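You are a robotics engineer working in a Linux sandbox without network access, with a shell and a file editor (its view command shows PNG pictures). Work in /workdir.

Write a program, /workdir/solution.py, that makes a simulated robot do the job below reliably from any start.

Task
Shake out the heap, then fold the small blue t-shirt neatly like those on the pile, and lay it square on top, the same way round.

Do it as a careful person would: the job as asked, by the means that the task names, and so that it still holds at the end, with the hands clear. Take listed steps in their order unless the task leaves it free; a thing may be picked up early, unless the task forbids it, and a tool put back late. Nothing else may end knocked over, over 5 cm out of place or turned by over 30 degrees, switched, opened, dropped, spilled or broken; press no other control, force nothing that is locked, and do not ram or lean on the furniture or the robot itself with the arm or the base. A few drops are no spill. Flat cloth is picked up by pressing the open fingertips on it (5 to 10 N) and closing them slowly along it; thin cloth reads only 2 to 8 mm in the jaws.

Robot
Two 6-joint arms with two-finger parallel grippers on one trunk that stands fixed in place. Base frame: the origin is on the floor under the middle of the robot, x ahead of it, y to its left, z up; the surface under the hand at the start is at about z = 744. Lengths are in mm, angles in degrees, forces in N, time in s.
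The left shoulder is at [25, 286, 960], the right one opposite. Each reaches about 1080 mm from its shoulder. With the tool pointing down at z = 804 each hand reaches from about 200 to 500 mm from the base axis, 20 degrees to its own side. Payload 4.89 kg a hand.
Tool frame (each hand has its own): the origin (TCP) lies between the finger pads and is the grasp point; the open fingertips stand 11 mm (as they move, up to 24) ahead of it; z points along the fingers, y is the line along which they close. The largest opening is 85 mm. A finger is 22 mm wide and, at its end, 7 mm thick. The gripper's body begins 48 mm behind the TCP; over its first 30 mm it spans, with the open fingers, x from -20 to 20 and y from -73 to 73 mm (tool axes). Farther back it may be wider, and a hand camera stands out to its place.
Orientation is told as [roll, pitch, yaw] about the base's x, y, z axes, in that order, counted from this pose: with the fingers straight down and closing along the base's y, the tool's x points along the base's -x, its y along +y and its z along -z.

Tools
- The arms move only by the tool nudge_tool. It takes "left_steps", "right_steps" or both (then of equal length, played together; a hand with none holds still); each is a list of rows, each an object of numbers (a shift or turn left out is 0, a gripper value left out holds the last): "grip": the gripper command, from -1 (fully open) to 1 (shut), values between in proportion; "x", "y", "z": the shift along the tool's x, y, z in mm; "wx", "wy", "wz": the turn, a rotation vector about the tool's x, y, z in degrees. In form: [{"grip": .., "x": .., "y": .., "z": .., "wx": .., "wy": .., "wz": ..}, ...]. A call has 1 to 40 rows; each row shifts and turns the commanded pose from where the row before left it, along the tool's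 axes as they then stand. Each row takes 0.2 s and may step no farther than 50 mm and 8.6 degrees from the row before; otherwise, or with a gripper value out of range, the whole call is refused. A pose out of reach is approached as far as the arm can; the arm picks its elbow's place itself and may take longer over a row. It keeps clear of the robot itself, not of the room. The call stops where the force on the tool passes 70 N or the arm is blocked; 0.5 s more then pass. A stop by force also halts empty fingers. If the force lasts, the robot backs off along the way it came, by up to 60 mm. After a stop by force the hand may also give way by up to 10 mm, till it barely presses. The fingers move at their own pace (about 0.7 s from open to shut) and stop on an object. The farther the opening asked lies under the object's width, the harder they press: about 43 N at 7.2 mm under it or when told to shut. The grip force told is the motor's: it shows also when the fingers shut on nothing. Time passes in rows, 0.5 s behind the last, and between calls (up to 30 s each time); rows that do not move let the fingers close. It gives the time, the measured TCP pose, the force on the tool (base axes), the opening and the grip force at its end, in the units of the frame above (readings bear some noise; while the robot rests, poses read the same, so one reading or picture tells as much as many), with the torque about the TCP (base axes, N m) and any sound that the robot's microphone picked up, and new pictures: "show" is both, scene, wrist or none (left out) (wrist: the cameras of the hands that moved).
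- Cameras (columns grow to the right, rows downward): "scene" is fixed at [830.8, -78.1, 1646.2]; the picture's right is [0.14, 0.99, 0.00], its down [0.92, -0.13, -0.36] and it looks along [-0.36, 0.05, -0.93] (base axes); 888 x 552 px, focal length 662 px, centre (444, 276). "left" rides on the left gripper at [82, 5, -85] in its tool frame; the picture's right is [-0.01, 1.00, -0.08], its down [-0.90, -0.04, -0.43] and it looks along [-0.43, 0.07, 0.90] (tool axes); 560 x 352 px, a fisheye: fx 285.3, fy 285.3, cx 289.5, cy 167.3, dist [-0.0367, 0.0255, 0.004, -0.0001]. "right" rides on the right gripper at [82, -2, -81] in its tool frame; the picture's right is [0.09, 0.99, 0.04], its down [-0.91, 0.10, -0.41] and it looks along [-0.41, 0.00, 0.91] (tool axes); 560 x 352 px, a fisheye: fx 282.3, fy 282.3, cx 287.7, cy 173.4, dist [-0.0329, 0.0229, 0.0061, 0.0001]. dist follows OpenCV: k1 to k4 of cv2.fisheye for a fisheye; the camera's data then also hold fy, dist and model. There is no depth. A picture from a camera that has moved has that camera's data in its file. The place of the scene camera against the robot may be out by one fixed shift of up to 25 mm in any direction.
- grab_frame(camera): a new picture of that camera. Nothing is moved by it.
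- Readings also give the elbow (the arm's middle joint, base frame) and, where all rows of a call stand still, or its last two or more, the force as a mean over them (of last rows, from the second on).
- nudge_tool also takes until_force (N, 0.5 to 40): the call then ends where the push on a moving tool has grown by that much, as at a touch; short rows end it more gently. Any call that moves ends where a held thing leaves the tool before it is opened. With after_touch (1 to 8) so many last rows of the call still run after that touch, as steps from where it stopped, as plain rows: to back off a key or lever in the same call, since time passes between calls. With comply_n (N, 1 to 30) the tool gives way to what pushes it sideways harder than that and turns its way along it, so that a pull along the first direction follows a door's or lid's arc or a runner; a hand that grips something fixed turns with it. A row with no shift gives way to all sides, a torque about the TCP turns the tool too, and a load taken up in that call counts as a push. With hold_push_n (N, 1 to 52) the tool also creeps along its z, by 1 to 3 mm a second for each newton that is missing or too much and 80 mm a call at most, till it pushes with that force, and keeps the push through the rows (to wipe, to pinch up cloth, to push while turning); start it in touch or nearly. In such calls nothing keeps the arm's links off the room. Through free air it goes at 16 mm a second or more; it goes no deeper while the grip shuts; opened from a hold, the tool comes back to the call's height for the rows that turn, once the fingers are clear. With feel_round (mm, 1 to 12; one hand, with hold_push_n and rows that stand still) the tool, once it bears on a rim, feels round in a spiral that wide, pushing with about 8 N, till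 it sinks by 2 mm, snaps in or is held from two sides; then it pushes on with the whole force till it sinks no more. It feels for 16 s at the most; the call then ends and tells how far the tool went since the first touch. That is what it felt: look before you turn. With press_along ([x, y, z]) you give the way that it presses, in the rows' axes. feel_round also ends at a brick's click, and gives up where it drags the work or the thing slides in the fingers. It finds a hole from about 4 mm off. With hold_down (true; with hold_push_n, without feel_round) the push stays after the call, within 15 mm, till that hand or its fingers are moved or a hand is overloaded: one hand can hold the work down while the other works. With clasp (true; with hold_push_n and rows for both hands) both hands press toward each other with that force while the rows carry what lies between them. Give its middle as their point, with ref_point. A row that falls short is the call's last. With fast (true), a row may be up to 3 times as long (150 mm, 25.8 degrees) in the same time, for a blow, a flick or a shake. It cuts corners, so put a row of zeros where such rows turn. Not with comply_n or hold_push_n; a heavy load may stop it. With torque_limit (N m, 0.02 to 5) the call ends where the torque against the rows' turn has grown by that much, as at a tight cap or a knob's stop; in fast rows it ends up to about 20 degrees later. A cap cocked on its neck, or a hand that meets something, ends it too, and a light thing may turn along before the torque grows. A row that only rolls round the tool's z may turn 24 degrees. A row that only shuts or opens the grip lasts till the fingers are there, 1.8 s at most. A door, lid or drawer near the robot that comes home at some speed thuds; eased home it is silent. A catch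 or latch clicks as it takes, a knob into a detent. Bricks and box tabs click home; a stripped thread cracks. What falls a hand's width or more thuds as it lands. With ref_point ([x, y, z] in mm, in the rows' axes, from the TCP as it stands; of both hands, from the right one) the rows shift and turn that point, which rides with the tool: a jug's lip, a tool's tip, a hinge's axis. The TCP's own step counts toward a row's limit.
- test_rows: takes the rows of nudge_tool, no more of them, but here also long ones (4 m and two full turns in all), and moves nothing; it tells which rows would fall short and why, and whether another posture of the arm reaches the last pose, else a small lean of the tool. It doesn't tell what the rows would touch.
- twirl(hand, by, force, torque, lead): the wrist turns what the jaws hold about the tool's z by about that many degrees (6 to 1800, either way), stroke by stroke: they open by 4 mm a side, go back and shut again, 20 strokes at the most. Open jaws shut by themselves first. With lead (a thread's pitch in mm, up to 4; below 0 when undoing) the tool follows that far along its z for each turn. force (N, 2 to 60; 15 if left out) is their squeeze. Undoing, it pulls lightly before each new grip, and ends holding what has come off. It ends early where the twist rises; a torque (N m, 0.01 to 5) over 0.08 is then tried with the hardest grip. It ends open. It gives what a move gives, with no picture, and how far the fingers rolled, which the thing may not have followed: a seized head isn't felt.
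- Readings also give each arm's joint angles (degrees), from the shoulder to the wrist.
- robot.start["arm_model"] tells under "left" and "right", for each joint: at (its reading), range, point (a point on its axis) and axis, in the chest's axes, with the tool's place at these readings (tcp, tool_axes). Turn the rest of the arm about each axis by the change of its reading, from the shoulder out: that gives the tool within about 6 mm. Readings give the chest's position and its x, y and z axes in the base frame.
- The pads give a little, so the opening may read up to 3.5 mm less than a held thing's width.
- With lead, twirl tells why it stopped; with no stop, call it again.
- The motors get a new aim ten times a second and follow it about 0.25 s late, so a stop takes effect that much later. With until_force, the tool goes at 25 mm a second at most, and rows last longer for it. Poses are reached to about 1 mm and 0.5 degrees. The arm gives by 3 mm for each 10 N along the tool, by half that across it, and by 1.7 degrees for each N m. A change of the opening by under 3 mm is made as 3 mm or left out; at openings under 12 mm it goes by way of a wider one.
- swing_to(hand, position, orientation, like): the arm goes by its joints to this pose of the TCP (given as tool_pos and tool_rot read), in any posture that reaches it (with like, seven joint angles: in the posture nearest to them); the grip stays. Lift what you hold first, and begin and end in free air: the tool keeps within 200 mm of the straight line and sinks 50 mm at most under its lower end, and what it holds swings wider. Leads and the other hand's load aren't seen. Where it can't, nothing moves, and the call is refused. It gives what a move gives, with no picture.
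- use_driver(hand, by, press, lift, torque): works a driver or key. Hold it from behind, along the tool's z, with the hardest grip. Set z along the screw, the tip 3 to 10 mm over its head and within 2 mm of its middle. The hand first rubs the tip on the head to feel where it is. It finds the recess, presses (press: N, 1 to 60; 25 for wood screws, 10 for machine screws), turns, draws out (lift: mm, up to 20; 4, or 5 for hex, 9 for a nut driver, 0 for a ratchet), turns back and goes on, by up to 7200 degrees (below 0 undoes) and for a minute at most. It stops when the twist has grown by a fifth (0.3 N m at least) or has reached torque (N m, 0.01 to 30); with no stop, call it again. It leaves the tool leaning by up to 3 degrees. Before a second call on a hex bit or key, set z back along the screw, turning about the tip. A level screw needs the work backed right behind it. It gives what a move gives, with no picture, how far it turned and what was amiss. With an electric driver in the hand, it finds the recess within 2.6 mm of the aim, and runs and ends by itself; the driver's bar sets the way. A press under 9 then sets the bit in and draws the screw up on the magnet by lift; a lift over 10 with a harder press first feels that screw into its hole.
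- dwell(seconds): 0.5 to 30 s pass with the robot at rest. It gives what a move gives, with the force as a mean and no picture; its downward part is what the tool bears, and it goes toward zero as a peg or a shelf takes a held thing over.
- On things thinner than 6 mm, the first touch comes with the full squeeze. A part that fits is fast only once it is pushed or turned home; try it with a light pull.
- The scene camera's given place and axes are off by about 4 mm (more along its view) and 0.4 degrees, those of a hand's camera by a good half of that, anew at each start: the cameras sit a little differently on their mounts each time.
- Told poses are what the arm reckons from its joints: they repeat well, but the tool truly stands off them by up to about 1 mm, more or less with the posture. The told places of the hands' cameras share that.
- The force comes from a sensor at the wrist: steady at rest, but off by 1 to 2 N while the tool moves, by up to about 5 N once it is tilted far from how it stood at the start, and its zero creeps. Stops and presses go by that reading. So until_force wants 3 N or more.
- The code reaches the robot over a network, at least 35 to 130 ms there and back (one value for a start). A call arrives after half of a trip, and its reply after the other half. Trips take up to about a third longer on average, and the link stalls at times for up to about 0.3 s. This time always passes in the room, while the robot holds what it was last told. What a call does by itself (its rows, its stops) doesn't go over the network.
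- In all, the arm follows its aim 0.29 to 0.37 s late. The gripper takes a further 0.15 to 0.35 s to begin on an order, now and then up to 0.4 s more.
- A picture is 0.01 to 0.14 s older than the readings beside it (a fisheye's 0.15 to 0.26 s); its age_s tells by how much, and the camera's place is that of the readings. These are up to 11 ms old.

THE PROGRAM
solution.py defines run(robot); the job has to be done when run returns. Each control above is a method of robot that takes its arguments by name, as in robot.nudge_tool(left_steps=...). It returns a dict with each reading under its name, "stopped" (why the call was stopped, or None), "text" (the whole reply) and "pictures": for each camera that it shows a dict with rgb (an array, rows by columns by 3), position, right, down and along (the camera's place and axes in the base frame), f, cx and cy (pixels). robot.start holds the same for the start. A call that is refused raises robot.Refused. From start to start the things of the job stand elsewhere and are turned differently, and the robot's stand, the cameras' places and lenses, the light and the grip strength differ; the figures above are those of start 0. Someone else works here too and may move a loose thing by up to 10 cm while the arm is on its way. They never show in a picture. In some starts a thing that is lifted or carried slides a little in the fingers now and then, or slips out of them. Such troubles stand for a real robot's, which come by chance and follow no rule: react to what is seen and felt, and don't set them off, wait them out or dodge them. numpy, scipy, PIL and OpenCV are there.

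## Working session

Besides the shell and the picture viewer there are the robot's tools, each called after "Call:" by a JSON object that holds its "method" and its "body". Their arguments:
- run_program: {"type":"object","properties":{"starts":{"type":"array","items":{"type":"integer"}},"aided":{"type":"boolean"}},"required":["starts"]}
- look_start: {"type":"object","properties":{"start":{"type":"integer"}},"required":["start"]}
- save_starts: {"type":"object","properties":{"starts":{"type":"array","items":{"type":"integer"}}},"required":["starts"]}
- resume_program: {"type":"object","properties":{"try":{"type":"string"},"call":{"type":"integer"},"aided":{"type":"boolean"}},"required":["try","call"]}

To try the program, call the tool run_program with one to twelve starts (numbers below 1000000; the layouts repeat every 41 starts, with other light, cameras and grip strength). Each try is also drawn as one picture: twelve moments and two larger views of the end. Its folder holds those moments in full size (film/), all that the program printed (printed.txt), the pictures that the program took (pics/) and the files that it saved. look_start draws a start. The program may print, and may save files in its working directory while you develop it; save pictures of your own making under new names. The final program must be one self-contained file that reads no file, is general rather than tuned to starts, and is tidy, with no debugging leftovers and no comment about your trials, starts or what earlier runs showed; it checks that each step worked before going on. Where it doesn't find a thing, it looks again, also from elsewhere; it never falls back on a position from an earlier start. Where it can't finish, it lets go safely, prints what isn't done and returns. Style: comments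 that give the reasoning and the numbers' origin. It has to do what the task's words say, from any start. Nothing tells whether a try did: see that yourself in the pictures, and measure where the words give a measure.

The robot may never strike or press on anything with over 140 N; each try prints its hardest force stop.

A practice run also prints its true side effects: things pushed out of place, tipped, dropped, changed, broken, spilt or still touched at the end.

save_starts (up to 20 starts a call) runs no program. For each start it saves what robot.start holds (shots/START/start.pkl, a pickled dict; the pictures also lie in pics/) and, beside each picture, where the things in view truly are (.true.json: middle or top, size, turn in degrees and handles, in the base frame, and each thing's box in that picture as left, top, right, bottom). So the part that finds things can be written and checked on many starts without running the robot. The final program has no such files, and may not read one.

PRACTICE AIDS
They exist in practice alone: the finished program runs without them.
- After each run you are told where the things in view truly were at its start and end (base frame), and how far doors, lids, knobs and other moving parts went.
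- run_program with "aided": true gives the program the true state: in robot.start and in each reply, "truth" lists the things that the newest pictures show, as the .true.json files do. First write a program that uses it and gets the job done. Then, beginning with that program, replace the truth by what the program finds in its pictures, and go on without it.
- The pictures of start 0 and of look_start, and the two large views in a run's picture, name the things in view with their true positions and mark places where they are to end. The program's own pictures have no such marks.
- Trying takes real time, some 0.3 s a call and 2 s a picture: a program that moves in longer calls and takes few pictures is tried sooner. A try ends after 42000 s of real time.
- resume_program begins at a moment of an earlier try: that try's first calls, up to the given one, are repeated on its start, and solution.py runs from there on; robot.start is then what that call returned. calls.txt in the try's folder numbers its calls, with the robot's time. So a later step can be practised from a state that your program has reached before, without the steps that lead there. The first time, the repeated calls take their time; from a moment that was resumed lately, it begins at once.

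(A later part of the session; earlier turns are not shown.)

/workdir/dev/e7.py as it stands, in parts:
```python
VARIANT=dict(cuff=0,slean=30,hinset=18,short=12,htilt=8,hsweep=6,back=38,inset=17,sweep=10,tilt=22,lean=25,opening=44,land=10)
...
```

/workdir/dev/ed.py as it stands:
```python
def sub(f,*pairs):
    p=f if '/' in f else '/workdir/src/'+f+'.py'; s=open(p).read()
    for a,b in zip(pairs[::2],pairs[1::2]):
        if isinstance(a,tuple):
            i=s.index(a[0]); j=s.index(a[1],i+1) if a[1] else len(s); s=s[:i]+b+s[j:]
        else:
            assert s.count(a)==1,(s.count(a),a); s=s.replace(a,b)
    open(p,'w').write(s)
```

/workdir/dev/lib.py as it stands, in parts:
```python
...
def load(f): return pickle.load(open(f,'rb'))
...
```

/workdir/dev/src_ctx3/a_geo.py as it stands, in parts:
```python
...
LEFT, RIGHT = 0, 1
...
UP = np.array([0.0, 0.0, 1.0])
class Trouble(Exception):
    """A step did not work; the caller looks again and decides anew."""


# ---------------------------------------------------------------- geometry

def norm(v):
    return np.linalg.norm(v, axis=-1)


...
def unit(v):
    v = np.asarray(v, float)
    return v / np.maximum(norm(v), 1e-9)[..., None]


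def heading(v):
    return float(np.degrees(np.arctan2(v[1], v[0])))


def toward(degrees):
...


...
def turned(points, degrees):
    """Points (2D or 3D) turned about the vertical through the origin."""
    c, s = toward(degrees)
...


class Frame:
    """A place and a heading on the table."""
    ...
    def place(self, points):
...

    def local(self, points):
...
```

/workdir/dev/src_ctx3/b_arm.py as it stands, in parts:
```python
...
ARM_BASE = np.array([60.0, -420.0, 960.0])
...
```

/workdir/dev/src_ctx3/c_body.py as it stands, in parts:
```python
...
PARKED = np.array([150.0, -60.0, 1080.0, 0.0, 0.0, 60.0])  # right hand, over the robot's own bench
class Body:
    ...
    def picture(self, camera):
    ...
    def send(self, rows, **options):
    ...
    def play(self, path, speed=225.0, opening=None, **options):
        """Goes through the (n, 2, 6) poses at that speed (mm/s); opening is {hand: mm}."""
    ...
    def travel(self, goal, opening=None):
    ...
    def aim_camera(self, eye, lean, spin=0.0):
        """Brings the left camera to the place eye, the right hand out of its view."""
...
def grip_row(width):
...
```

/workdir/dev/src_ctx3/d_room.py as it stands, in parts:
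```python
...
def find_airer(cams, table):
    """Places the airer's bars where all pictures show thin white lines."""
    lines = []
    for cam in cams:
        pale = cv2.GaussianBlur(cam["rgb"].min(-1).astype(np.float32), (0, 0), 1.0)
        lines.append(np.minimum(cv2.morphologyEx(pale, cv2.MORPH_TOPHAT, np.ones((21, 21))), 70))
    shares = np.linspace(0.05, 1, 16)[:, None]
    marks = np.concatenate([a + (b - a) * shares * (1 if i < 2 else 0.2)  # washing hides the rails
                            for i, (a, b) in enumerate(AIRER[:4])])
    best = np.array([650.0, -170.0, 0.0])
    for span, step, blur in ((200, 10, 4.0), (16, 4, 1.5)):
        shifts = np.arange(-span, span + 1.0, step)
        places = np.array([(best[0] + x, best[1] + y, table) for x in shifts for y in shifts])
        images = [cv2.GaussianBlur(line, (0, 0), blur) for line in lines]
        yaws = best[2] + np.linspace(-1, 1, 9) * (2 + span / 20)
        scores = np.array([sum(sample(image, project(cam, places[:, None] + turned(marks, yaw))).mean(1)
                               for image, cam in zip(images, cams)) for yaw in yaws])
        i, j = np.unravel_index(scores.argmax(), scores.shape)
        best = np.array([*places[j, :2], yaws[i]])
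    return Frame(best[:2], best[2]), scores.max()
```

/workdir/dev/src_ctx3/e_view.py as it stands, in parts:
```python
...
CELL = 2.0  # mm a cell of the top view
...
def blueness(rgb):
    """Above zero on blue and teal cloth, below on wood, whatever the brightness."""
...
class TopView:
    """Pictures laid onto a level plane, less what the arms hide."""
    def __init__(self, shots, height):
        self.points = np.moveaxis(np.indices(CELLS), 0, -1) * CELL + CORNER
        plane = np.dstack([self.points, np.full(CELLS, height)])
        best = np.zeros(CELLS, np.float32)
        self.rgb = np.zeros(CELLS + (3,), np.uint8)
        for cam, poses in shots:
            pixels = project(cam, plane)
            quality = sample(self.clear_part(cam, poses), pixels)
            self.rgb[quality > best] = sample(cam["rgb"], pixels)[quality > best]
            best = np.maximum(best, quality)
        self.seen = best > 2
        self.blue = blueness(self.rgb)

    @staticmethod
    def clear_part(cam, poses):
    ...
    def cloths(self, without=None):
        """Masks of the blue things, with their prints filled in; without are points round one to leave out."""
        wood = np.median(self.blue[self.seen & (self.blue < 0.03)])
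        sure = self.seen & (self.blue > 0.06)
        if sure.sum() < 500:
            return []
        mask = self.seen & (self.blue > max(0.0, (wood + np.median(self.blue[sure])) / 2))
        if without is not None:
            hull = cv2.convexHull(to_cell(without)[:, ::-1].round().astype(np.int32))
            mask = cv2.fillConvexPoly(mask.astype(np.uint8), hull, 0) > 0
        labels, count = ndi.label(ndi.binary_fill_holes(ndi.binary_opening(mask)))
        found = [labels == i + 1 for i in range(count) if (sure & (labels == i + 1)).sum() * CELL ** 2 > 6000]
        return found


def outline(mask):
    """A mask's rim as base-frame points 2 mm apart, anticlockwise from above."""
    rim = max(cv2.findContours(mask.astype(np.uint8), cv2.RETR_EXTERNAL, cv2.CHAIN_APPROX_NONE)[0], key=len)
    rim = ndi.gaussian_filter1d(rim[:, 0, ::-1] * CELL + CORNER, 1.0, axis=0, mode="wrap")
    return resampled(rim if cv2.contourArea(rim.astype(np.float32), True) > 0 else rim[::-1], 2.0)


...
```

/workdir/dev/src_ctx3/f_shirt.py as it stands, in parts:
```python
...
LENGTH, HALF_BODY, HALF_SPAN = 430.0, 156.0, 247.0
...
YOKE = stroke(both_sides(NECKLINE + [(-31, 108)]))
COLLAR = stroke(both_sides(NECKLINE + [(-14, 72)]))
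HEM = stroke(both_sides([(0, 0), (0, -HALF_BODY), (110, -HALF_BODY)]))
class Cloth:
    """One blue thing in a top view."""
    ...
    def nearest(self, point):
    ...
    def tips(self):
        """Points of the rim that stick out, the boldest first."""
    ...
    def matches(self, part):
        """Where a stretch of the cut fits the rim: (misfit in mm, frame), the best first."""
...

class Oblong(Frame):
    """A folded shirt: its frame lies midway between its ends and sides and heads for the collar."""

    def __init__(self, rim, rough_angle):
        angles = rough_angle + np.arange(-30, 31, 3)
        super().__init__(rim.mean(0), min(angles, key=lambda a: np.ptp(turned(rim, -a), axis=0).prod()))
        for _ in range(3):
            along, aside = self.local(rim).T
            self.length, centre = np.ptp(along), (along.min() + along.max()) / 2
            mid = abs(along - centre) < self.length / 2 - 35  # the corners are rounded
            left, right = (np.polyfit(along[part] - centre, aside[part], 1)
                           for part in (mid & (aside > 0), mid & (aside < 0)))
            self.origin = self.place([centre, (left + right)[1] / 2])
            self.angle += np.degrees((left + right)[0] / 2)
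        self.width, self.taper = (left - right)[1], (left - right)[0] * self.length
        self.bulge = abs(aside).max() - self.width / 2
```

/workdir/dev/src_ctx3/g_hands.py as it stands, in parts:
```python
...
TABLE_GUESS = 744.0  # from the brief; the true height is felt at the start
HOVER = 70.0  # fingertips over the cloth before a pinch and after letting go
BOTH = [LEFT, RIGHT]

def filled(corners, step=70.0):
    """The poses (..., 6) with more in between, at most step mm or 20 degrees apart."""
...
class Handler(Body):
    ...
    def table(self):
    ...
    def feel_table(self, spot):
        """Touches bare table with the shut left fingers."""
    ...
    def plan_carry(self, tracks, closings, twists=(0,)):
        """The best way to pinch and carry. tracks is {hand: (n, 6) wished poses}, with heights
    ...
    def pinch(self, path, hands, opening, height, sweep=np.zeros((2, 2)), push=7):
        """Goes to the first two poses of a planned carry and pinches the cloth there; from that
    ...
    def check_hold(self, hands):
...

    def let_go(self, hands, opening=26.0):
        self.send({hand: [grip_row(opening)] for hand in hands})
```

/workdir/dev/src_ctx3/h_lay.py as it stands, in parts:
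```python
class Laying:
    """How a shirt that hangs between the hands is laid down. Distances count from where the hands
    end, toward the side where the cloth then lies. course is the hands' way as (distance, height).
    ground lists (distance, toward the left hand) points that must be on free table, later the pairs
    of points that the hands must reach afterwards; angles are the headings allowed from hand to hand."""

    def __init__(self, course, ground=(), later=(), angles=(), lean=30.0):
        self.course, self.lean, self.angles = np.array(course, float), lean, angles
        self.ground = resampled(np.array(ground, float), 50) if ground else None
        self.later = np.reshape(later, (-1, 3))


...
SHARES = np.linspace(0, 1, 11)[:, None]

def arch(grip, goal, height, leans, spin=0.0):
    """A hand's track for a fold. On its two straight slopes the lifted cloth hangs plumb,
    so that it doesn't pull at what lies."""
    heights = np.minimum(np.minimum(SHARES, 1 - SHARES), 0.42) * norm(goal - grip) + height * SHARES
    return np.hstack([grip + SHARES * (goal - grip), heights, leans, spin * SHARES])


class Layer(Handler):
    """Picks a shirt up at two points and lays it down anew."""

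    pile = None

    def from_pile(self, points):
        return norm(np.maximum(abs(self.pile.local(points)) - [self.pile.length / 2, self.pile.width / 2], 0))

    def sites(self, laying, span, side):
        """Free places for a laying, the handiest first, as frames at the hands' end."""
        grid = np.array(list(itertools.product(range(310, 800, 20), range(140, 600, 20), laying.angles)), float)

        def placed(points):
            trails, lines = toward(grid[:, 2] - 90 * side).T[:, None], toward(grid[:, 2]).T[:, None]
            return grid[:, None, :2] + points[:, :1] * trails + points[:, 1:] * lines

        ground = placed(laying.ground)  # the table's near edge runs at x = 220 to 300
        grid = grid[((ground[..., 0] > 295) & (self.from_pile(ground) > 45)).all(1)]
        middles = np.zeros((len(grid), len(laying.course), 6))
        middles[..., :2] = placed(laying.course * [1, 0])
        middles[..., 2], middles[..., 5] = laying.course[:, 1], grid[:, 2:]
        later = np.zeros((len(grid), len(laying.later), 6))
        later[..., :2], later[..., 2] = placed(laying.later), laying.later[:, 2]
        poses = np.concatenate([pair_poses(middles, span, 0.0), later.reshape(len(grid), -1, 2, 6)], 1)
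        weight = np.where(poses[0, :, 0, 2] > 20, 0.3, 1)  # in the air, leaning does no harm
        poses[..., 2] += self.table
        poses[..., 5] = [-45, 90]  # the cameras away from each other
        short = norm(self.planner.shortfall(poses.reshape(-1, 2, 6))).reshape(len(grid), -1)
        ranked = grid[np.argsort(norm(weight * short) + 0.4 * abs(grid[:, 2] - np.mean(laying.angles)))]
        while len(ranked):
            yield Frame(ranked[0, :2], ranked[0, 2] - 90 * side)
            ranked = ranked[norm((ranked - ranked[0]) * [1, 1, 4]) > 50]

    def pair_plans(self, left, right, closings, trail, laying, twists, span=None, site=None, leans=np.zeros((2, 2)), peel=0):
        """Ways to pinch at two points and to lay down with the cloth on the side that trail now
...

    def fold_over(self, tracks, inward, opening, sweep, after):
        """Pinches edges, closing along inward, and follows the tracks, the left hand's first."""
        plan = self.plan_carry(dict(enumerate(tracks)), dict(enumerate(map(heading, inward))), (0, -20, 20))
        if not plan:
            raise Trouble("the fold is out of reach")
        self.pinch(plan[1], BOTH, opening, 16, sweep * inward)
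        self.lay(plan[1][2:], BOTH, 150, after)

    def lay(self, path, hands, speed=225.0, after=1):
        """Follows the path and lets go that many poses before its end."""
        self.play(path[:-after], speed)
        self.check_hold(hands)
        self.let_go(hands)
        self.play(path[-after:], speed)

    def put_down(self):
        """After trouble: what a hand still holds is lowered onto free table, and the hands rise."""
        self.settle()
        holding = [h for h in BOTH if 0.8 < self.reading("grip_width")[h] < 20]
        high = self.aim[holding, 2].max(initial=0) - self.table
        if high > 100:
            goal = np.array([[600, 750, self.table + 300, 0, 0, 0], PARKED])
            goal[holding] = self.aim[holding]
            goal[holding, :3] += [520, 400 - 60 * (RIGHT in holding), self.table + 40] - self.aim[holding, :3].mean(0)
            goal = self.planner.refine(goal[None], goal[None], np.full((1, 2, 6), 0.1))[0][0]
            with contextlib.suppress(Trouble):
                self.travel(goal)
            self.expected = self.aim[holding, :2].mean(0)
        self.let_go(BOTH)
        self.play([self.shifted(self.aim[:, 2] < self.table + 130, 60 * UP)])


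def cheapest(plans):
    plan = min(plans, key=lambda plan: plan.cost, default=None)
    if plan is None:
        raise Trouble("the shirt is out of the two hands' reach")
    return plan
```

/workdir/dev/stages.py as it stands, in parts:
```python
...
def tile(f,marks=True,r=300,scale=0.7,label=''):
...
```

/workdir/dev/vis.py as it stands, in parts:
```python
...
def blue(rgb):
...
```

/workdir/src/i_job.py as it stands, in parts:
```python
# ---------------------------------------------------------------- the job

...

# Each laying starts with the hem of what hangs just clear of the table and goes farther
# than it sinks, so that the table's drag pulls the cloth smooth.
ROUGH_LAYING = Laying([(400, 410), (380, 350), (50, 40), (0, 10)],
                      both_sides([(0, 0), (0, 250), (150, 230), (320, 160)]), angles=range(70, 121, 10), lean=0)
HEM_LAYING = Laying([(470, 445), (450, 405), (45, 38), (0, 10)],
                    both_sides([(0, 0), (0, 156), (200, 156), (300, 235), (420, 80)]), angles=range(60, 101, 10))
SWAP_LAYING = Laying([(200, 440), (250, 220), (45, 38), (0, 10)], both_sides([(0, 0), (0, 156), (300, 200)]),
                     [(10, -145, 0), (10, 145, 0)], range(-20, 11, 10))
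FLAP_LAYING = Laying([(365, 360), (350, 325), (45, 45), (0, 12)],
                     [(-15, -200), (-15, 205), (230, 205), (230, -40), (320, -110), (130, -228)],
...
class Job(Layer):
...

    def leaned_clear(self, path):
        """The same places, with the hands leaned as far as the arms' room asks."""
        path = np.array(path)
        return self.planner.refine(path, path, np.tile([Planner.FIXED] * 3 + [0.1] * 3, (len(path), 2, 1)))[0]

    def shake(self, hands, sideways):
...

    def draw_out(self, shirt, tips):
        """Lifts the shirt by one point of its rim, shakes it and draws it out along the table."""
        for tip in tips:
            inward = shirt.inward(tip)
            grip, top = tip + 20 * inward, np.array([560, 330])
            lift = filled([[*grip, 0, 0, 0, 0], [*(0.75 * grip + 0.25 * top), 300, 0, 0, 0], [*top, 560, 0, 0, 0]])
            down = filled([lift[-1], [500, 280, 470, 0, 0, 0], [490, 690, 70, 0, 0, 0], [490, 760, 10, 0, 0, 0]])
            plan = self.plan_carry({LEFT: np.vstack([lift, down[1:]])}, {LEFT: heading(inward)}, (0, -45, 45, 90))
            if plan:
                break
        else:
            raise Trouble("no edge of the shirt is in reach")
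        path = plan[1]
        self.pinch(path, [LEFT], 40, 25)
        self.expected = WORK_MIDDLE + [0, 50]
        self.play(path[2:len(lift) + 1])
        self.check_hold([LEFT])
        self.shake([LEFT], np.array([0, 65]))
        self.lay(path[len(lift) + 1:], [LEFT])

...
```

View /workdir/pics/m0.png

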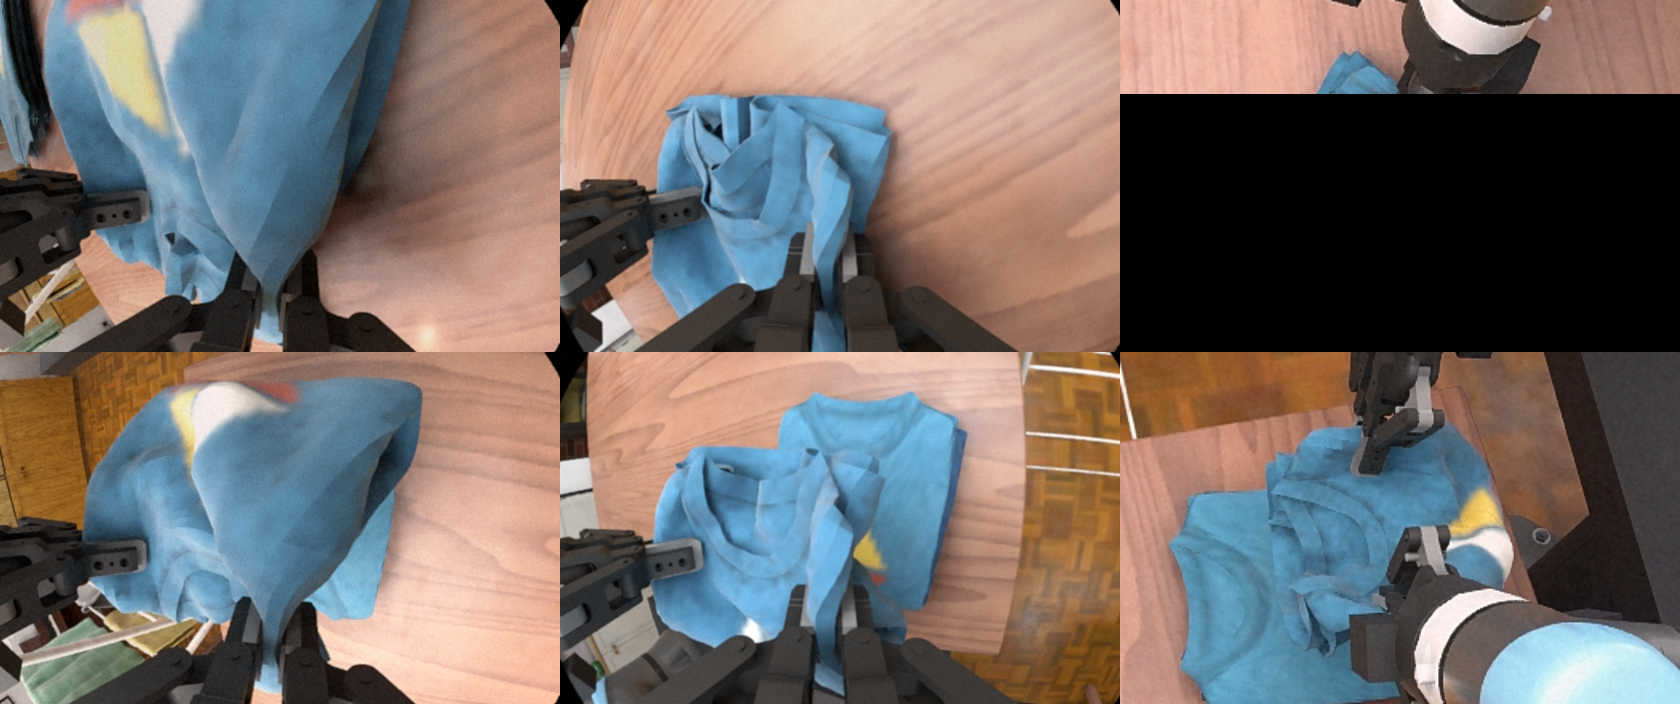

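```bash
cd /workdir; for k in 0 1 2 3 4 5 7 8 10; do echo -n "$k "; grep -h -E "first fold|\] flat|strip" runs/008_start$k/log.txt | sed 's/np.float64//g; s/\([0-9]\.[0-9]\)[0-9]*/\1/g; s/^\[[0-9]*s\]//; s/origin.*angle//' | tr -d "\n'"; echo; done; python3 -c "
import json,glob
t=json.load(open(glob.glob('shots/1/pics/*scene.true.json')[0])); t=t if isinstance(t,list) else t['things']
print([x for x in t if x['name'].startswith('folded')][0])"; for k in 0 1 2 3 4 5 6 7 8 9 10 11; do grep -h "\] \['" runs/008_start$k/log.txt | tail -1 | tr -d "'," | cut -c1-130; done
```

```text
0  flat 432.2 ((1.3), array([432.5, -14.2]), (-0.6)) first fold: edge -83.1 0.1 bend 5.2 collar ((1.0), array([236.5,  80.1])) hem width 233.1 strip {: (-210.4), length: (438.5), width: (169.1), taper: (-0.6), bulge: (2.7)}
1  flat 434.3 ((1.4), array([432.1, -19. ]), (-3.3)) first fold: edge -84.5 -0.2 bend 5.4 collar ((1.8), array([232. ,  74.2])) hem width 239.4 strip {: (-210.9), length: (446.6), width: (166.9), taper: (-3.0), bulge: (1.9)}
2  flat 428.0 ((1.2), array([430.2,  11.3]), (1.0)) first fold: edge -87.5 -0.0 bend 5.7 collar ((1.0), array([232.8,  79.9])) hem width 243.2 strip {: (-211.0), length: (445.3), width: (165.5), taper: (-6.3), bulge: (2.2)}
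3  flat 437.6 ((1.2), array([437.7, -13.5]), (-1.0)) first fold: edge -80.8 -0.9 bend 5.7 collar ((1.4), array([234.1,  73.3])) hem width 239.8 strip {: (-211.5), length: (446.7), width: (170.1), taper: (-9.4), bulge: (3.0)}
4  flat 433.7 ((1.3), array([434.1,   6.4]), (1.3)) first fold: edge -82.1 -0.5 bend 7.9 collar ((1.3), array([231.1,  81.6])) hem width 253.0 strip {: (-211.9), length: (448.6), width: (172.2), taper: (-0.9), bulge: (2.8)}
5  flat 429.8 ((2.8), array([429.6, -17.5]), (-0.7)) first fold: edge -88.9 -0.0 bend 5.4 collar ((1.5), array([236.5,  77.5])) hem width 247.6 strip {: (-206.2), length: (443.1), width: (166.7), taper: (-13.7), bulge: (4.0)}
7  flat 436.9 ((2.6), array([434.2, -19.9]), (-2.4)) first fold: edge -86.6 0.6 bend 5.8 collar ((1.3), array([234.4,  79.3])) hem width 242.3 strip {: (-205.8), length: (444.7), width: (169.5), taper: (0.7), bulge: (1.6)}
8  flat 431.5 ((1.7), array([431.5,   9. ]), (1.5)) first fold: edge -90.1 -0.1 bend 6.8 collar ((0.9), array([234.1,  79. ])) hem width 246.2 strip {: (-206.4), length: (448.3), width: (174.1), taper: (-8.6), bulge: (3.0)}
10  flat 429.1 ((1.2), array([430.5, -10.5]), (1.4)) first fold: edge -80.0 -0.2 bend 14.7 collar ((0.9), array([233.7,  83.1])) hem width 248.9 strip {: (-191.4), length: (442.7), width: (177.6), taper: (-3.2), bulge: (4.4)}
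{'name': 'folded small t-shirt', 'centre': [374.0, 0.0, 774.0], 'corners': [[466.0, -91.0, 781.0], [461.0, 95.0, 780.0], [259.0, 65.0, 777.0], [262.0, -74.0, 776.0]], 'top_z': 785.0, 'box': [520, 245, 713, 423]}
[2036s] [draw ends apex hem first second half carry] {mode: A way: 0 tilt: 10 sweep: 20 opening: 56 side: 1 over: 0}
[2522s] [draw ends swap hem first second half carry miss carry miss carry trouble draw]
[2527s] [draw ends apex apex hem first second half carry] {mode: B inset: 26 tilt: 12 sweep: 18 opening: 44 side: 1 over: 0}
[2800s] [draw ends swap hem trouble hem first second half carry miss carry miss carry] {mode: B way: 70 tilt: 4 sweep: 0 opening: 
[2373s] [draw ends apex swap hem first second half carry] {mode: C inset: 16 tilt: 20 sweep: 6 opening: 44 side: 1 over: 0}
[3246s] [draw draw ends hem trouble draw ends apex swap hem first second half carry] {mode: B inset: 14 tilt: 4 sweep: 0 opening: 
[1868s] [draw ends apex hem hem trouble hem trouble hem trouble hem trouble hem trouble hem trouble hem trouble hem trouble hem] 4
[2362s] [draw ends swap hem trouble hem swap hem first second half carry] {mode: C inset: 26 tilt: 12 sweep: 18 opening: 44 side: 
[2527s] [draw ends hem first second half carry miss carry trouble draw ends apex]
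[1469s] [draw ends swap hem hem trouble hem trouble hem trouble hem trouble hem trouble hem trouble hem trouble hem trouble hem] 4
[2180s] [draw ends apex hem first second half carry miss carry] {mode: B inset: 14 tilt: 4 sweep: 0 opening: 50 side: 1 over: 0}
[1419s] [draw ends swap hem hem trouble hem trouble hem trouble hem trouble hem trouble hem trouble hem trouble hem trouble hem] 4
```

```bash
cd /workdir/dev; cat > /tmp/p.py <<'EOF'
from ed import sub
import os
sub('f_shirt',('class Oblong',None),'''class Oblong(Frame):
    """A folded shirt: its frame lies midway between its ends and sides and heads for the collar."""

    def __init__(self, cloth, rough_angle):
        # Chords along a rectangle's four sides all point one way once their angles are taken fourfold.
        chords = turned(np.roll(cloth.rim, -8, 0) - np.roll(cloth.rim, 8, 0), -rough_angle)
        super().__init__(cloth.middle, rough_angle + np.angle(((chords @ [1, 1j]) ** 4).sum(), deg=True) / 4)
        along, aside = self.local(cloth.rim).T
        self.length, centre = np.ptp(along), (along.min() + along.max()) / 2
        mid = abs(along - centre) < 0.32 * self.length  # the corners are rounded
        left, right = (np.polyfit(along[part] - centre, aside[part], 1)
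                       for part in (mid & (aside > aside[mid].mean()), mid & (aside < aside[mid].mean())))
        self.origin = self.place([centre, (left + right)[1] / 2])
        self.angle += np.degrees(np.arctan((left + right)[0] / 2))
        self.width, self.taper = (left - right)[1], (left - right)[0] * self.length
        self.rim, self.printed = self.local(cloth.rim), self.local(cloth.printed)
        self.bulge = abs(self.rim[:, 1]).max() - self.width / 2
        self.fill = cloth.area / (self.length * self.width)

    def edge(self, inside, way):
        """Where the rim is crossed on going that way from a point inside, all in its own frame."""
        ahead, beside = turned(self.rim - inside, -heading(way)).T
        return inside + np.median(ahead[np.argsort(abs(beside) + 1e3 * (ahead < 0))[:9]]) * np.array(way)


''')
sub('e_view',('        wood = np.median',"        sure ="),'',"(wood + np.median","(self.wood + np.median",
"        self.blue = blueness(self.rgb)\n","        self.blue = blueness(self.rgb)\n        self.wood = np.median(self.blue[self.seen & (self.blue < 0.03)])\n",
('        found = [labels == i','def outline'),'''        return [labels == i + 1 for i in range(count) if (sure & (labels == i + 1)).sum() * CELL ** 2 > 6000]


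def parted(mask):
    """Things that touch, cut apart where they are joined by less than 90 mm."""
    cores, count = ndi.label(ndi.distance_transform_edt(mask) * CELL > 45)
    owner = cores[tuple(ndi.distance_transform_edt(cores == 0, return_distances=False, return_indices=True))]
    return [mask & (owner == i + 1) for i in range(count)] or [mask]


''')
sub('h_lay',('def arch','class Layer'),'''def arch(grip, goal, height, leans, spin=0.0, top=0.42):
    """A hand's track for a fold. On its two straight slopes the lifted cloth hangs plumb,
    so that it doesn't pull at what lies."""
    heights = np.minimum(np.minimum(SHARES, 1 - SHARES), top) * norm(goal - grip) + height * SHARES
    return np.hstack([grip + SHARES * (goal - grip), heights, leans, spin * SHARES])


''',('    def fold_over','    def lay('),'','    pile = None\n\n','',('    def from_pile','    def sites'),'','class Layer(Handler)','class Layer(Looker)')
old=open('/workdir/src/i_job.py').read()
open('/workdir/src/gg_look.py','w').write('''# ---------------------------------------------------------------- finding things

WORK_MIDDLE = np.array([520.0, 480.0])  # free table that both hands reach


def squareness(cloth):
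    return cloth.area / np.prod(cv2.minAreaRect(cloth.rim.astype(np.float32))[1])


class Looker(Handler):
    """Keeps track of the pile and of the shirt, with the left hand's camera."""

    pile = pile_top = expected = scene_shift = None

    def prepare(self):
        """Frees the right arm, then finds the table, the airer, the pile and the heap."""
        self.play([[[560, 400, 1150, 0, 0, 0], self.aim[RIGHT]]])
        # The right hand starts beside or over the airer: it rises and swings about its base.
        turns = np.arange(2.5, 55 - self.reply["right_joint angles"][0], 2.5)
        path = np.tile(self.aim, (len(turns) + 1, 1, 1))
        for pose, turn in zip(path[:, RIGHT], turns):
            pose[:3] = turned(pose[:3] - ARM_BASE, turn) + ARM_BASE + UP * np.interp(turn, [0, 5, 20], [0, 55, 150])
            pose[5] += turn
        path[-1, RIGHT] = PARKED
        self.play(path)
        cams = [*self.robot.start["pictures"].values(), self.aim_camera(np.array([620, 330, 1200]), (-10, -60))]
        self.feel_table(WORK_MIDDLE)
        self.planner.airer = find_airer(cams, self.table)
        scene = self.scene_shots()
        for at in ([570, 100], [680, 150], [560, 300]):
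            cloths = self.things(self.shots(at, 540), 30)
            pile = max((c for c in cloths if c.print_area > 1500), key=squareness, default=None)
            heap = max((c for c in cloths if c is not pile), key=lambda c: c.area, default=None)
            if pile and heap:
                break
        else:
            raise Trouble("the pile and the heap were not both found")
        self.expected = heap.middle
        self.pile, self.pile_top = self.find_pile(pile.middle)
        # The scene camera's place may be out by 25 mm: the pile tells by how much.
        middle = self.pile.place(self.pile.printed.mean(0))
        self.scene_shift = min((c.printed.mean(0) - middle for c in self.things(scene, self.pile_top)
                                if c.print_area > 1500), key=norm, default=None)

    def shots(self, at, height):
        """Two pictures from one eye point over a place; each shows what the fingers hide in the other."""
        eye = np.array([*at, self.table + height])
        return [(self.aim_camera(eye, (lean, 0)), self.aim.copy()) for lean in (-24, 4)]

    def scene_shots(self):
        return [(self.picture("scene"), self.aim.copy())]

    def things(self, shots, level):
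        view = TopView(shots, self.table + level)
        return [Cloth(view, part) for mask in view.cloths() for part in parted(mask)]

    def find_pile(self, near, rim_level=None):
        """The pile's outline and its height: that where two lines of sight to the print cross."""
        def pile_in(shots, level):
            found = [c for c in self.things(shots, level) if c.print_area > 1500 and norm(c.middle - near) < 150]
            if not found:
                raise Trouble("no print shows on top of the pile")
            return min(found, key=lambda c: norm(c.middle - near))

        eyes, marks = [], []
        for offset in ([0, 200], [0, 0]):
            shots = self.shots(near + offset, 400)
            pile = pile_in(shots, 40)
            near = pile.middle
            eyes.append(shots[0][0]["position"] - self.table * UP)
            marks.append([*pile.printed.mean(0), 40])
        sights = np.subtract(marks, eyes)
        shares = np.linalg.lstsq(sights.T, eyes[1] - eyes[0], rcond=None)[0]
        top = (eyes[0] + shares[0] * sights[0])[2]
        pile = pile_in(shots, rim_level or top - 4)
        return Oblong(pile, heading(pile.middle - pile.printed.mean(0))), top

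    def from_pile(self, points):
        return norm(np.maximum(abs(self.pile.local(points)) - [self.pile.length / 2, self.pile.width / 2], 0))

    def pile_moved(self):
        """Whether the scene camera sees bare wood where the pile was."""
        if self.scene_shift is None:
            return False
        view = TopView(self.scene_shots(), self.table + self.pile_top)
        inner = np.array([self.pile.length, self.pile.width]) / 2 - [18, 8]
        was = (abs(self.pile.local(view.points - self.scene_shift)) < inner).all(-1)
        return (was & view.seen & (view.blue < 0.6 * view.wood)).sum() * CELL ** 2 > 1000

    def find_shirt(self, level=4.0, height=440):
        """The largest blue thing beside the pile, outlined at that level; None if there is none."""
        for nearer, higher in ((20, 0), (70, 80), (0, 140), (20, 100)):
            shots = self.shots(self.expected - [nearer, 0], height + higher)
            view, eye = TopView(shots, self.table + level), shots[0][0]["position"]
            foot = self.pile.place(self.pile.rim * 1.12)  # the shirts under the top one lie a little off
            top = foot + (foot - eye[:2]) * (self.pile_top - level) / (eye[2] - self.table - self.pile_top)
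            mask = max(view.cloths(without=np.vstack([foot, top])), key=np.sum, default=None)
            shirt = None if mask is None else Cloth(view, mask)
            self.expected = shirt.middle if shirt else WORK_MIDDLE
            if shirt and shirt.whole:
                break
        return shirt


''')
os.rename('/workdir/src/h_lay.py','/workdir/src/i_lay.py'); os.rename('/workdir/src/gg_look.py','/workdir/src/h_look.py'); os.rename('/workdir/src/i_job.py','/workdir/src/j_spread.py')
sub('d_room','best[2]), scores.max()','best[2])')
sub('i_lay','class Laying:','# ---------------------------------------------------------------- laying with two hands\n\nclass Laying:')
sub('j_spread',('# ------','# Each laying'),'# ---------------------------------------------------------------- shaking out\n\n',
('FLAP_LAYING =','    def leaned_clear'),'''

class Spreader(Layer):
    """Gets the shirt from any state to lying flat and face up."""

''',('    def draw_out',None),'''    def draw_out(self, spots, level=0.0):
        """Lifts the shirt by the first of the (place, way in) spots in reach, shakes it and draws it
        out along the table. With a level, the jaws shut at that height and don't press."""
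        top = np.array([560, 330])
        for grip, inward in spots:
            lift = filled([[*grip, level, 0, 0, 0], [*(0.75 * grip + 0.25 * top), 300 + 2 * level, 0, 0, 0], [*top, 560, 0, 0, 0]])
            down = filled([lift[-1], [500, 280, 470, 0, 0, 0], [490, 690, 70, 0, 0, 0], [490, 760, 10, 0, 0, 0]])
            plan = self.plan_carry({LEFT: np.vstack([lift, down[1:]])}, {LEFT: heading(inward)}, (0, -45, 45, 90))
            if plan:
                break
        else:
            raise Trouble("no edge of the shirt is in reach")
        path = plan[1]
        if level:
            self.travel(path[0], opening={LEFT: 50})
            self.play(path[1:2], speed=60)
            self.set_jaws([LEFT], 0)
        else:
            self.pinch(path, [LEFT], 40, 25)
        self.expected = WORK_MIDDLE + [0, 50]
        self.play(path[2:len(lift) + 1])
        self.check_hold([LEFT])
        self.shake([LEFT], np.array([0, 65]))
        self.lay(path[len(lift) + 1:], [LEFT])

    def draw_out_by_rim(self, shirt, tips):
        """Takes a tip that is clear of the pile; a shirt that has none is plucked off the pile."""
        spots = [(tip + 20 * shirt.inward(tip), shirt.inward(tip)) for tip in tips if self.from_pile(tip) > 60]
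        if spots:
            self.draw_out(spots)
        else:
            self.draw_out([(self.pile.place([-60, 0]), toward(self.pile.angle))], self.pile_top + 10)

    def spread(self, plan, opening, height, feel_taut=False):
        """Lifts the shirt by two points, pulls it taut between them, shakes it and lays it out."""
        self.pinch(plan.lift, BOTH, opening, height)
        self.play(plan.lift[2:])
        self.check_hold(BOTH)
        line, down = unit(self.aim[LEFT, :3] - self.aim[RIGHT, :3]), plan.down.copy()
        if feel_taut:
            wide = down[0].copy()
            wide[LEFT, :3] += 55 * line
            self.play(self.leaned_clear([wide]), speed=25, until_force=3)
            # 3 N stretch the knit by some 8 mm, which it is given back.
            down[:, LEFT, :3] += (np.subtract(*(self.aim - down[0])[:, :3]) @ line - 8) * line
            down = self.leaned_clear(down)
        self.play(down[:1], speed=100)
        self.shake(BOTH, 25 * turned(line[:2], 90))
        self.held, self.trail = down[-2, :, :2], toward(plan.site.angle)
        self.expected = self.held.mean(0) + 180 * self.trail
        self.lay(down[1:], BOTH)

    def spread_roughly(self, shirt, tips):
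        """Gives the hand that took the first tip."""
        inward = np.array([shirt.inward(tip) for tip in tips])
        grips = tips + 20 * inward
        order = [0, 1] if (tips[0] - tips[1]) @ toward(75) > 0 else [1, 0]
        left, right = grips[order]
        plans = self.pair_plans(left, right, [heading(v) for v in inward[order]], turned(unit(left - right), 90),
                                ROUGH_LAYING, (0, -45, 45, 90), span=445)
        self.spread(cheapest(plans), 40, 20, feel_taut=True)
        return order[0]

    def spread_by_hem(self, shirt, hem, laying, flips):
        """Lays the shirt out from the corners of its hem, turned over or not as flips allows."""
        outward = turned(unit([[-1, -1], [-1, 1]]), hem.angle)
        grips = [shirt.nearest(corner + 30 * out) - 14 * out
                 for corner, out in zip(hem.place([[0, -HALF_BODY], [0, HALF_BODY]]), outward)]
        plans = [plan for left, right in (grips[::-1] if flip else grips for flip in flips)
                 for plan in self.pair_plans(left, right, [hem.angle] * 2, turned(unit(left - right), 90),
                                             laying, (0, -35, 35, 90), span=2 * HALF_BODY - 24)]
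        self.spread(cheapest(plans), 32, 12)

    def find_hem(self, shirt, last):
        """The hem trails behind a shirt that was held by its ends, and leads one that was held by it."""
        for misfit, hem in shirt.matches(HEM):
            if last in ("ends", "apex", "apex again"):
                fits = misfit < (12 if shirt.area > 90000 else 7) and toward(hem.angle) @ self.trail < -0.7
            elif last in ("turned", "laid"):
                fits = misfit < 12 and toward(hem.angle) @ self.trail > 0.7
            else:
                fits = misfit < 5
            if fits:
                return hem
        return None

    def lay_flat(self):
        """Works from whatever can be gripped toward the hem's corners: one tip, the two ends of the
        drawn-out shirt, the point that then hangs lowest, the hem. Gives the shirt, its hem and its yoke."""
        last = hand = None
        for _ in range(16):
            shirt = self.find_shirt()
            hem = shirt and self.find_hem(shirt, last)
            face_up = hem and shirt.print_area > (3000 if last == "laid" else 1000)
            try:
                if last == "laid" and face_up:
                    for misfit, yoke in shirt.matches(YOKE):
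                        if misfit < 5 and norm(yoke.origin - hem.place([LENGTH, 0])) < 45:
                            return shirt, hem, yoke
                if last == "turned" and hem:
                    self.spread_by_hem(shirt, hem, HEM_LAYING, [not face_up])
                    last = "laid"
                elif hem:
                    # With the hem pointing away from the robot, either hand can take either corner next.
                    self.spread_by_hem(shirt, hem, SWAP_LAYING, [False, True])
                    last = "turned"
                elif shirt and last in ("ends", "apex"):
                    apex, line = shirt.rim[(shirt.rim @ self.trail).argmax()], unit(np.subtract(*self.held))
                    ends = [shirt.nearest(self.held[LEFT] + 40 * line), shirt.nearest(self.held[RIGHT] - 40 * line)]
                    other = max(ends, key=lambda end: norm(end - apex)) if last == "ends" else ends[hand]
                    hand = self.spread_roughly(shirt, np.array([apex, other]))
                    last = "apex" if last == "ends" else "apex again"
                elif shirt and (last == "drawn again" or last == "drawn" and norm(np.subtract(*shirt.ends())) > 400):
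                    self.spread_roughly(shirt, shirt.ends())
                    last = "ends"
                elif shirt and last == "drawn":
                    self.draw_out_by_rim(shirt, sorted(shirt.ends(), key=lambda end: end[1]))
                    last = "drawn again"
                else:
                    self.draw_out_by_rim(shirt, shirt.tips() if shirt else [])
                    last = "drawn"
            except Trouble as trouble:
                self.recover(trouble)
                last = "stuck" if isinstance(trouble, OutOfReach) else None
        raise Trouble("the shirt did not come to lie flat")


''')
sub('j_spread','fits = misfit < 5\n','fits = misfit < 5 and last != "stuck"\n','raise Trouble("no edge','raise OutOfReach("no edge')
sub('a_geo','decides anew."""\n','decides anew."""\n\n\nclass OutOfReach(Trouble):\n    """No way was found for the arms, and nothing has moved."""\n')
sub('g_hands',('    def let_go',None),'''    def set_jaws(self, hands, opening):
        self.send({hand: [grip_row(opening)] for hand in hands})


''')
sub('i_lay','self.let_go(hands)','self.set_jaws(hands, LET_GO)','self.let_go(BOTH)','self.set_jaws(BOTH, LET_GO)','raise Trouble("the shirt is out','raise OutOfReach("the shirt is out',
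'''    def put_down(self):
        """After trouble: what a hand still holds is lowered onto free table, and the hands rise."""
''','''    def recover(self, trouble):
        """What a hand still holds is lowered onto free table, and the hands rise."""
        print(f"Trying anew: {trouble}.")
''',"60 * UP)])\n","60 * UP)])\n        if self.pile_moved():\n            self.pile, self.pile_top = self.find_pile(self.pile.origin)\n")
sub('g_hands','BOTH = [','LET_GO = 26.0  # an opening that frees the cloth without shoving it\nBOTH = [')
open('/workdir/src/k_fold.py','w').write('''# ---------------------------------------------------------------- folding and stacking

FLAP_LAYING = Laying([(365, 360), (350, 325), (45, 45), (0, 12)],
                     [(-15, -200), (-15, 205), (230, 205), (230, -40), (320, -110), (130, -228)],
                     [(161, 190, 50), (161, -100, 95), (144, 196, 0), (0, 196, 0)], range(-30, 16, 5))
LOOP = 6.0  # a folded edge ends this far inside its line, as the cloth bends in a loop


def demand(what, **limits):
    """Raises unless each measure, given as (value, least, most), is within its limits."""
    missed = [f"{name} {value:.0f}" for name, (value, least, most) in limits.items() if not least <= value <= most]
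    if missed:
        raise Trouble(f"{what} ({', '.join(missed)})")


class Folder(Spreader):
    """Folds like the pile: both sides behind, then in half with the collar on top."""

    def fold_over(self, choices, inward, opening, sweep):
        """Pinches edges, closing along inward, and follows the first pair of tracks in reach.
        What comes after a track's arch is done with open jaws."""
        for tracks in choices:
            plan = self.plan_carry(dict(enumerate(tracks)), dict(enumerate(map(heading, inward))), (0, -20, 20))
            if plan:
                self.pinch(plan[1], BOTH, opening, 16, sweep * inward)
                self.lay(plan[1][2:], BOTH, 150, 1 + len(tracks[LEFT]) - len(SHARES))
                return
        raise OutOfReach("the fold is out of reach")

    def fold_first_side(self, shirt, hem, yoke):
        """Lifted by its fold line, the side falls against the back. The shirt is laid face down.
        Gives it and its folded edge, which heads for the collar."""
        half = VARIANT["half"]
        left = shirt.nearest(hem.place([0, half])) + 11 * toward(hem.angle)
        right = yoke.place([-35, half + 3])
        trail = turned(unit(right - left), 90)
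        plan = cheapest(self.pair_plans(left, right, [heading(trail)] * 2, trail, FLAP_LAYING, (0, -25, 25)))
        self.pinch(plan.lift, BOTH, 32, 12)
        self.expected = plan.site.place([140, 0])
        self.play(np.vstack([plan.lift[2:], plan.down[:1]]))
        self.lay(plan.down[1:], BOTH, 180)

        shirt, held = self.look_again(4), Frame(plan.site.origin, plan.site.angle - 90)
        along, aside = held.local(shirt.rim).T
        fold = np.argsort(np.where(abs(along) < 165, aside, np.inf))[:160]
        slope, offset = np.polyfit(along[fold], aside[fold], 1)
        edge = Frame(held.place([0, offset]), held.angle + np.degrees(np.arctan(slope)))
        collar = min((edge.local(frame.origin) for misfit, frame in shirt.matches(COLLAR) if misfit < 3),
                     key=lambda place: norm(place - [230, half]), default=np.zeros(2))
        demand("the first fold is uneven", bend=(np.ptp(aside[fold] - slope * along[fold]), 0, 22),
               collar=(collar[1], half - 20, half + 10), span=(np.ptp(aside), HALF_SPAN, HALF_SPAN + half + 25))
        return shirt, edge, collar[1]

    def look_again(self, level, height=440):
        shirt = self.find_shirt(level, height)
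        if not shirt:
            raise Trouble("the shirt is not in view")
        return shirt

    def fold_second_side(self, shirt, edge, collar):
        """Lays hem corner and sleeve over, so that the collar is left in the middle. Gives the strip."""
        v = VARIANT
        rim, points = edge.local(shirt.rim), edge.local(shirt.points)
        corner, tip = rim[(rim @ [-1, 1]).argmax()], rim[rim[:, 1].argmax()]
        line = np.clip(2 * collar, self.pile.width - 14, self.pile.width) + LOOP
        lines = [min(line, corner[1] - 64), line]  # a narrower flap springs open again
        grips, inward, spins = np.array([corner + [13, -12], tip + [0, -v["tipin"]]]), np.array([[0, -1.0], [0, -1]]), [0, 0]
        if v["cuff"]:
            sleeve = points[points[:, 1] > rim[:, 1].max() - 85]
            inward[1], spins[1] = toward(-56), -68  # the sleeve slopes by 34 degrees
            grips[1] = sleeve.mean(0) + (((sleeve - sleeve.mean(0)) @ inward[1]).min() + 12) * inward[1]
        goals = np.c_[grips[:, 0], 2 * np.array(lines) - grips[:, 1] + 4]
        over = toward(edge.angle - 90)
        self.expected = edge.place([15, line / 2])
        self.fold_over(([arch(grip, goal, 18, -30 * SHARES ** 2 * over, spin, top)
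                         for grip, goal, spin, top in zip(edge.place(grips), edge.place(goals), spins, (0.42, low))]
                        for low in (0.35, 0.25, 0.17)), turned(inward, edge.angle), 32, 0)

        strip = Oblong(self.look_again(10), edge.angle)
        demand("the second fold is uneven", width=(strip.width, self.pile.width - 24, self.pile.width + 12),
               length=(strip.length, LENGTH - 25, LENGTH + 45), taper=(strip.taper, -25, 25), bulge=(strip.bulge, 0, 14))
        return strip

    def fold_in_half(self, strip):
        """Lays the shoulders onto the hem. Gives the packet."""
        v = VARIANT
        self.expected, back = strip.place([-strip.length / 4, 0]), -toward(strip.angle)
        lanes = np.array([[0, 18 - strip.width / 2], [0, strip.width / 2 - 18]])
        slide = v["hopen"] / 2 - v["hsweep"]
        grips = strip.place([strip.edge(lane, [1, 0]) - [v["hinge"] - slide, 0] for lane in lanes])
        goals = strip.place(lanes + [np.mean([strip.edge(lane, [-1, 0])[0] for lane in lanes]) + v["hinge"] + slide + v["short"], 0])

        def tracks(tilt, brush):
            # The open fingers brush on over what they held, which lays it flat.
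            return [np.vstack([arch(grip, goal, 22, (tilt * (1 - SHARES) - 25 * SHARES ** 2) * back),
                               [*goal + brush * back, 24, 0, 0, 0]])[:len(SHARES) + bool(brush)] for grip, goal in zip(grips, goals)]

        self.fold_over([tracks(v["htilt"], v["brush"]), tracks(0, v["brush"]), tracks(0, 0)], np.array([back, back]), v["hopen"], v["hsweep"])
        packet = Oblong(self.look_again(18, 380), strip.angle + 180)
        self.check_packet("the folded shirt is not neat", packet)
        return packet

    def check_packet(self, what, packet):
        """Compares with the pile. The print shows whether the front is centred and the collar lies flat."""
        def to_collar(oblong):
            return oblong.length / 2 - np.percentile(oblong.printed[:, 0], 95)

        demand(what, print=(100 * len(packet.printed) / len(self.pile.printed), 60, 170))
        demand(what, length=(packet.length - self.pile.length, -22, 20), width=(packet.width - self.pile.width, -20, 20),
               taper=(packet.taper, -35, 35), bulge=(packet.bulge, 0, 14), fill=(100 * packet.fill, 86, 102),
               aside=(packet.printed[:, 1].mean() - self.pile.printed[:, 1].mean(), -15, 15),
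               collar=(to_collar(packet) - to_collar(self.pile), -15, 22))

    def stack(self, packet):
        """Pinched through all layers at both sides, the packet can't fall open and is carried like a tray."""
        v = VARIANT
        self.pile, self.pile_top = self.find_pile(self.pile.origin)
        sides, along = np.array([[0, 1.0], [0, -1]]), packet.length / 2 - v["back"]
        grips = np.array([packet.edge([along, 0], side) - v["inset"] * side for side in sides])
        inward, hang = turned(-sides, packet.angle), packet.length - v["back"]
        arc = [(hang * (1 - toward(a)[0]) + v["drag"] * bool(a), self.pile_top + 14 + hang * toward(a)[1]) for a in np.linspace(v["droop"], 0, 4)]
        site = Frame(self.pile.place(grips.mean(0)), self.pile.angle + 180)
        plan = cheapest(self.pair_plans(*packet.place(grips), list(map(heading, inward)), -toward(packet.angle),
                                        Laying([(arc[0][0], self.pile_top + hang + 30), *arc], lean=0), (0, -20, 20),
                                        site=site, leans=v["tilt"] * inward, peel=30))
        self.pinch(plan.lift, BOTH, v["opening"], 24, v["sweep"] * inward, 8)
        self.play(np.vstack([plan.lift[2:], plan.down[:1]]), 120)
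        self.check_hold(BOTH)
        if self.pile_moved():
            raise Trouble("the pile has been moved")
        self.expected = self.pile.origin
        self.lay(plan.down[1:], BOTH, 80)

        stack, top = self.find_pile(self.pile.origin, self.pile_top + 15)
        demand("the shirt is not square on the pile", height=(top - self.pile_top, 10, 65),
               overhang=(self.from_pile(stack.place(stack.rim)).max(), 0, 22),
               offset=(norm(stack.place(stack.printed.mean(0)) - self.pile.place(packet.printed.mean(0))), 0, 20))


def run(robot):
    job = Folder(robot, TABLE_GUESS)
    try:
        job.prepare()
        for _ in range(ATTEMPTS):
            try:
                strip = job.fold_second_side(*job.fold_first_side(*job.lay_flat()))
                job.stack(job.fold_in_half(strip))
                print("The shirt lies folded on the pile.")
                return
            except Trouble as trouble:
                job.recover(trouble)
        print("Not done: the shirt is not folded neatly on the pile.")
    except (Trouble, robot.Refused) as trouble:
        job.set_jaws(BOTH, LET_GO)
        print(f"Not done: the shirt is not folded and stacked, as {trouble}.")
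''')
EOF
PYTHONPATH=. python3 /tmp/p.py; ls ../src; cat ../src/*.py | python3 -m pyflakes 2>&1 | head
```

```text
a_geo.py
b_arm.py
c_body.py
d_room.py
e_view.py
f_shirt.py
g_hands.py
h_look.py
i_lay.py
j_spread.py
k_fold.py
python3.13: No module named pyflakes
```

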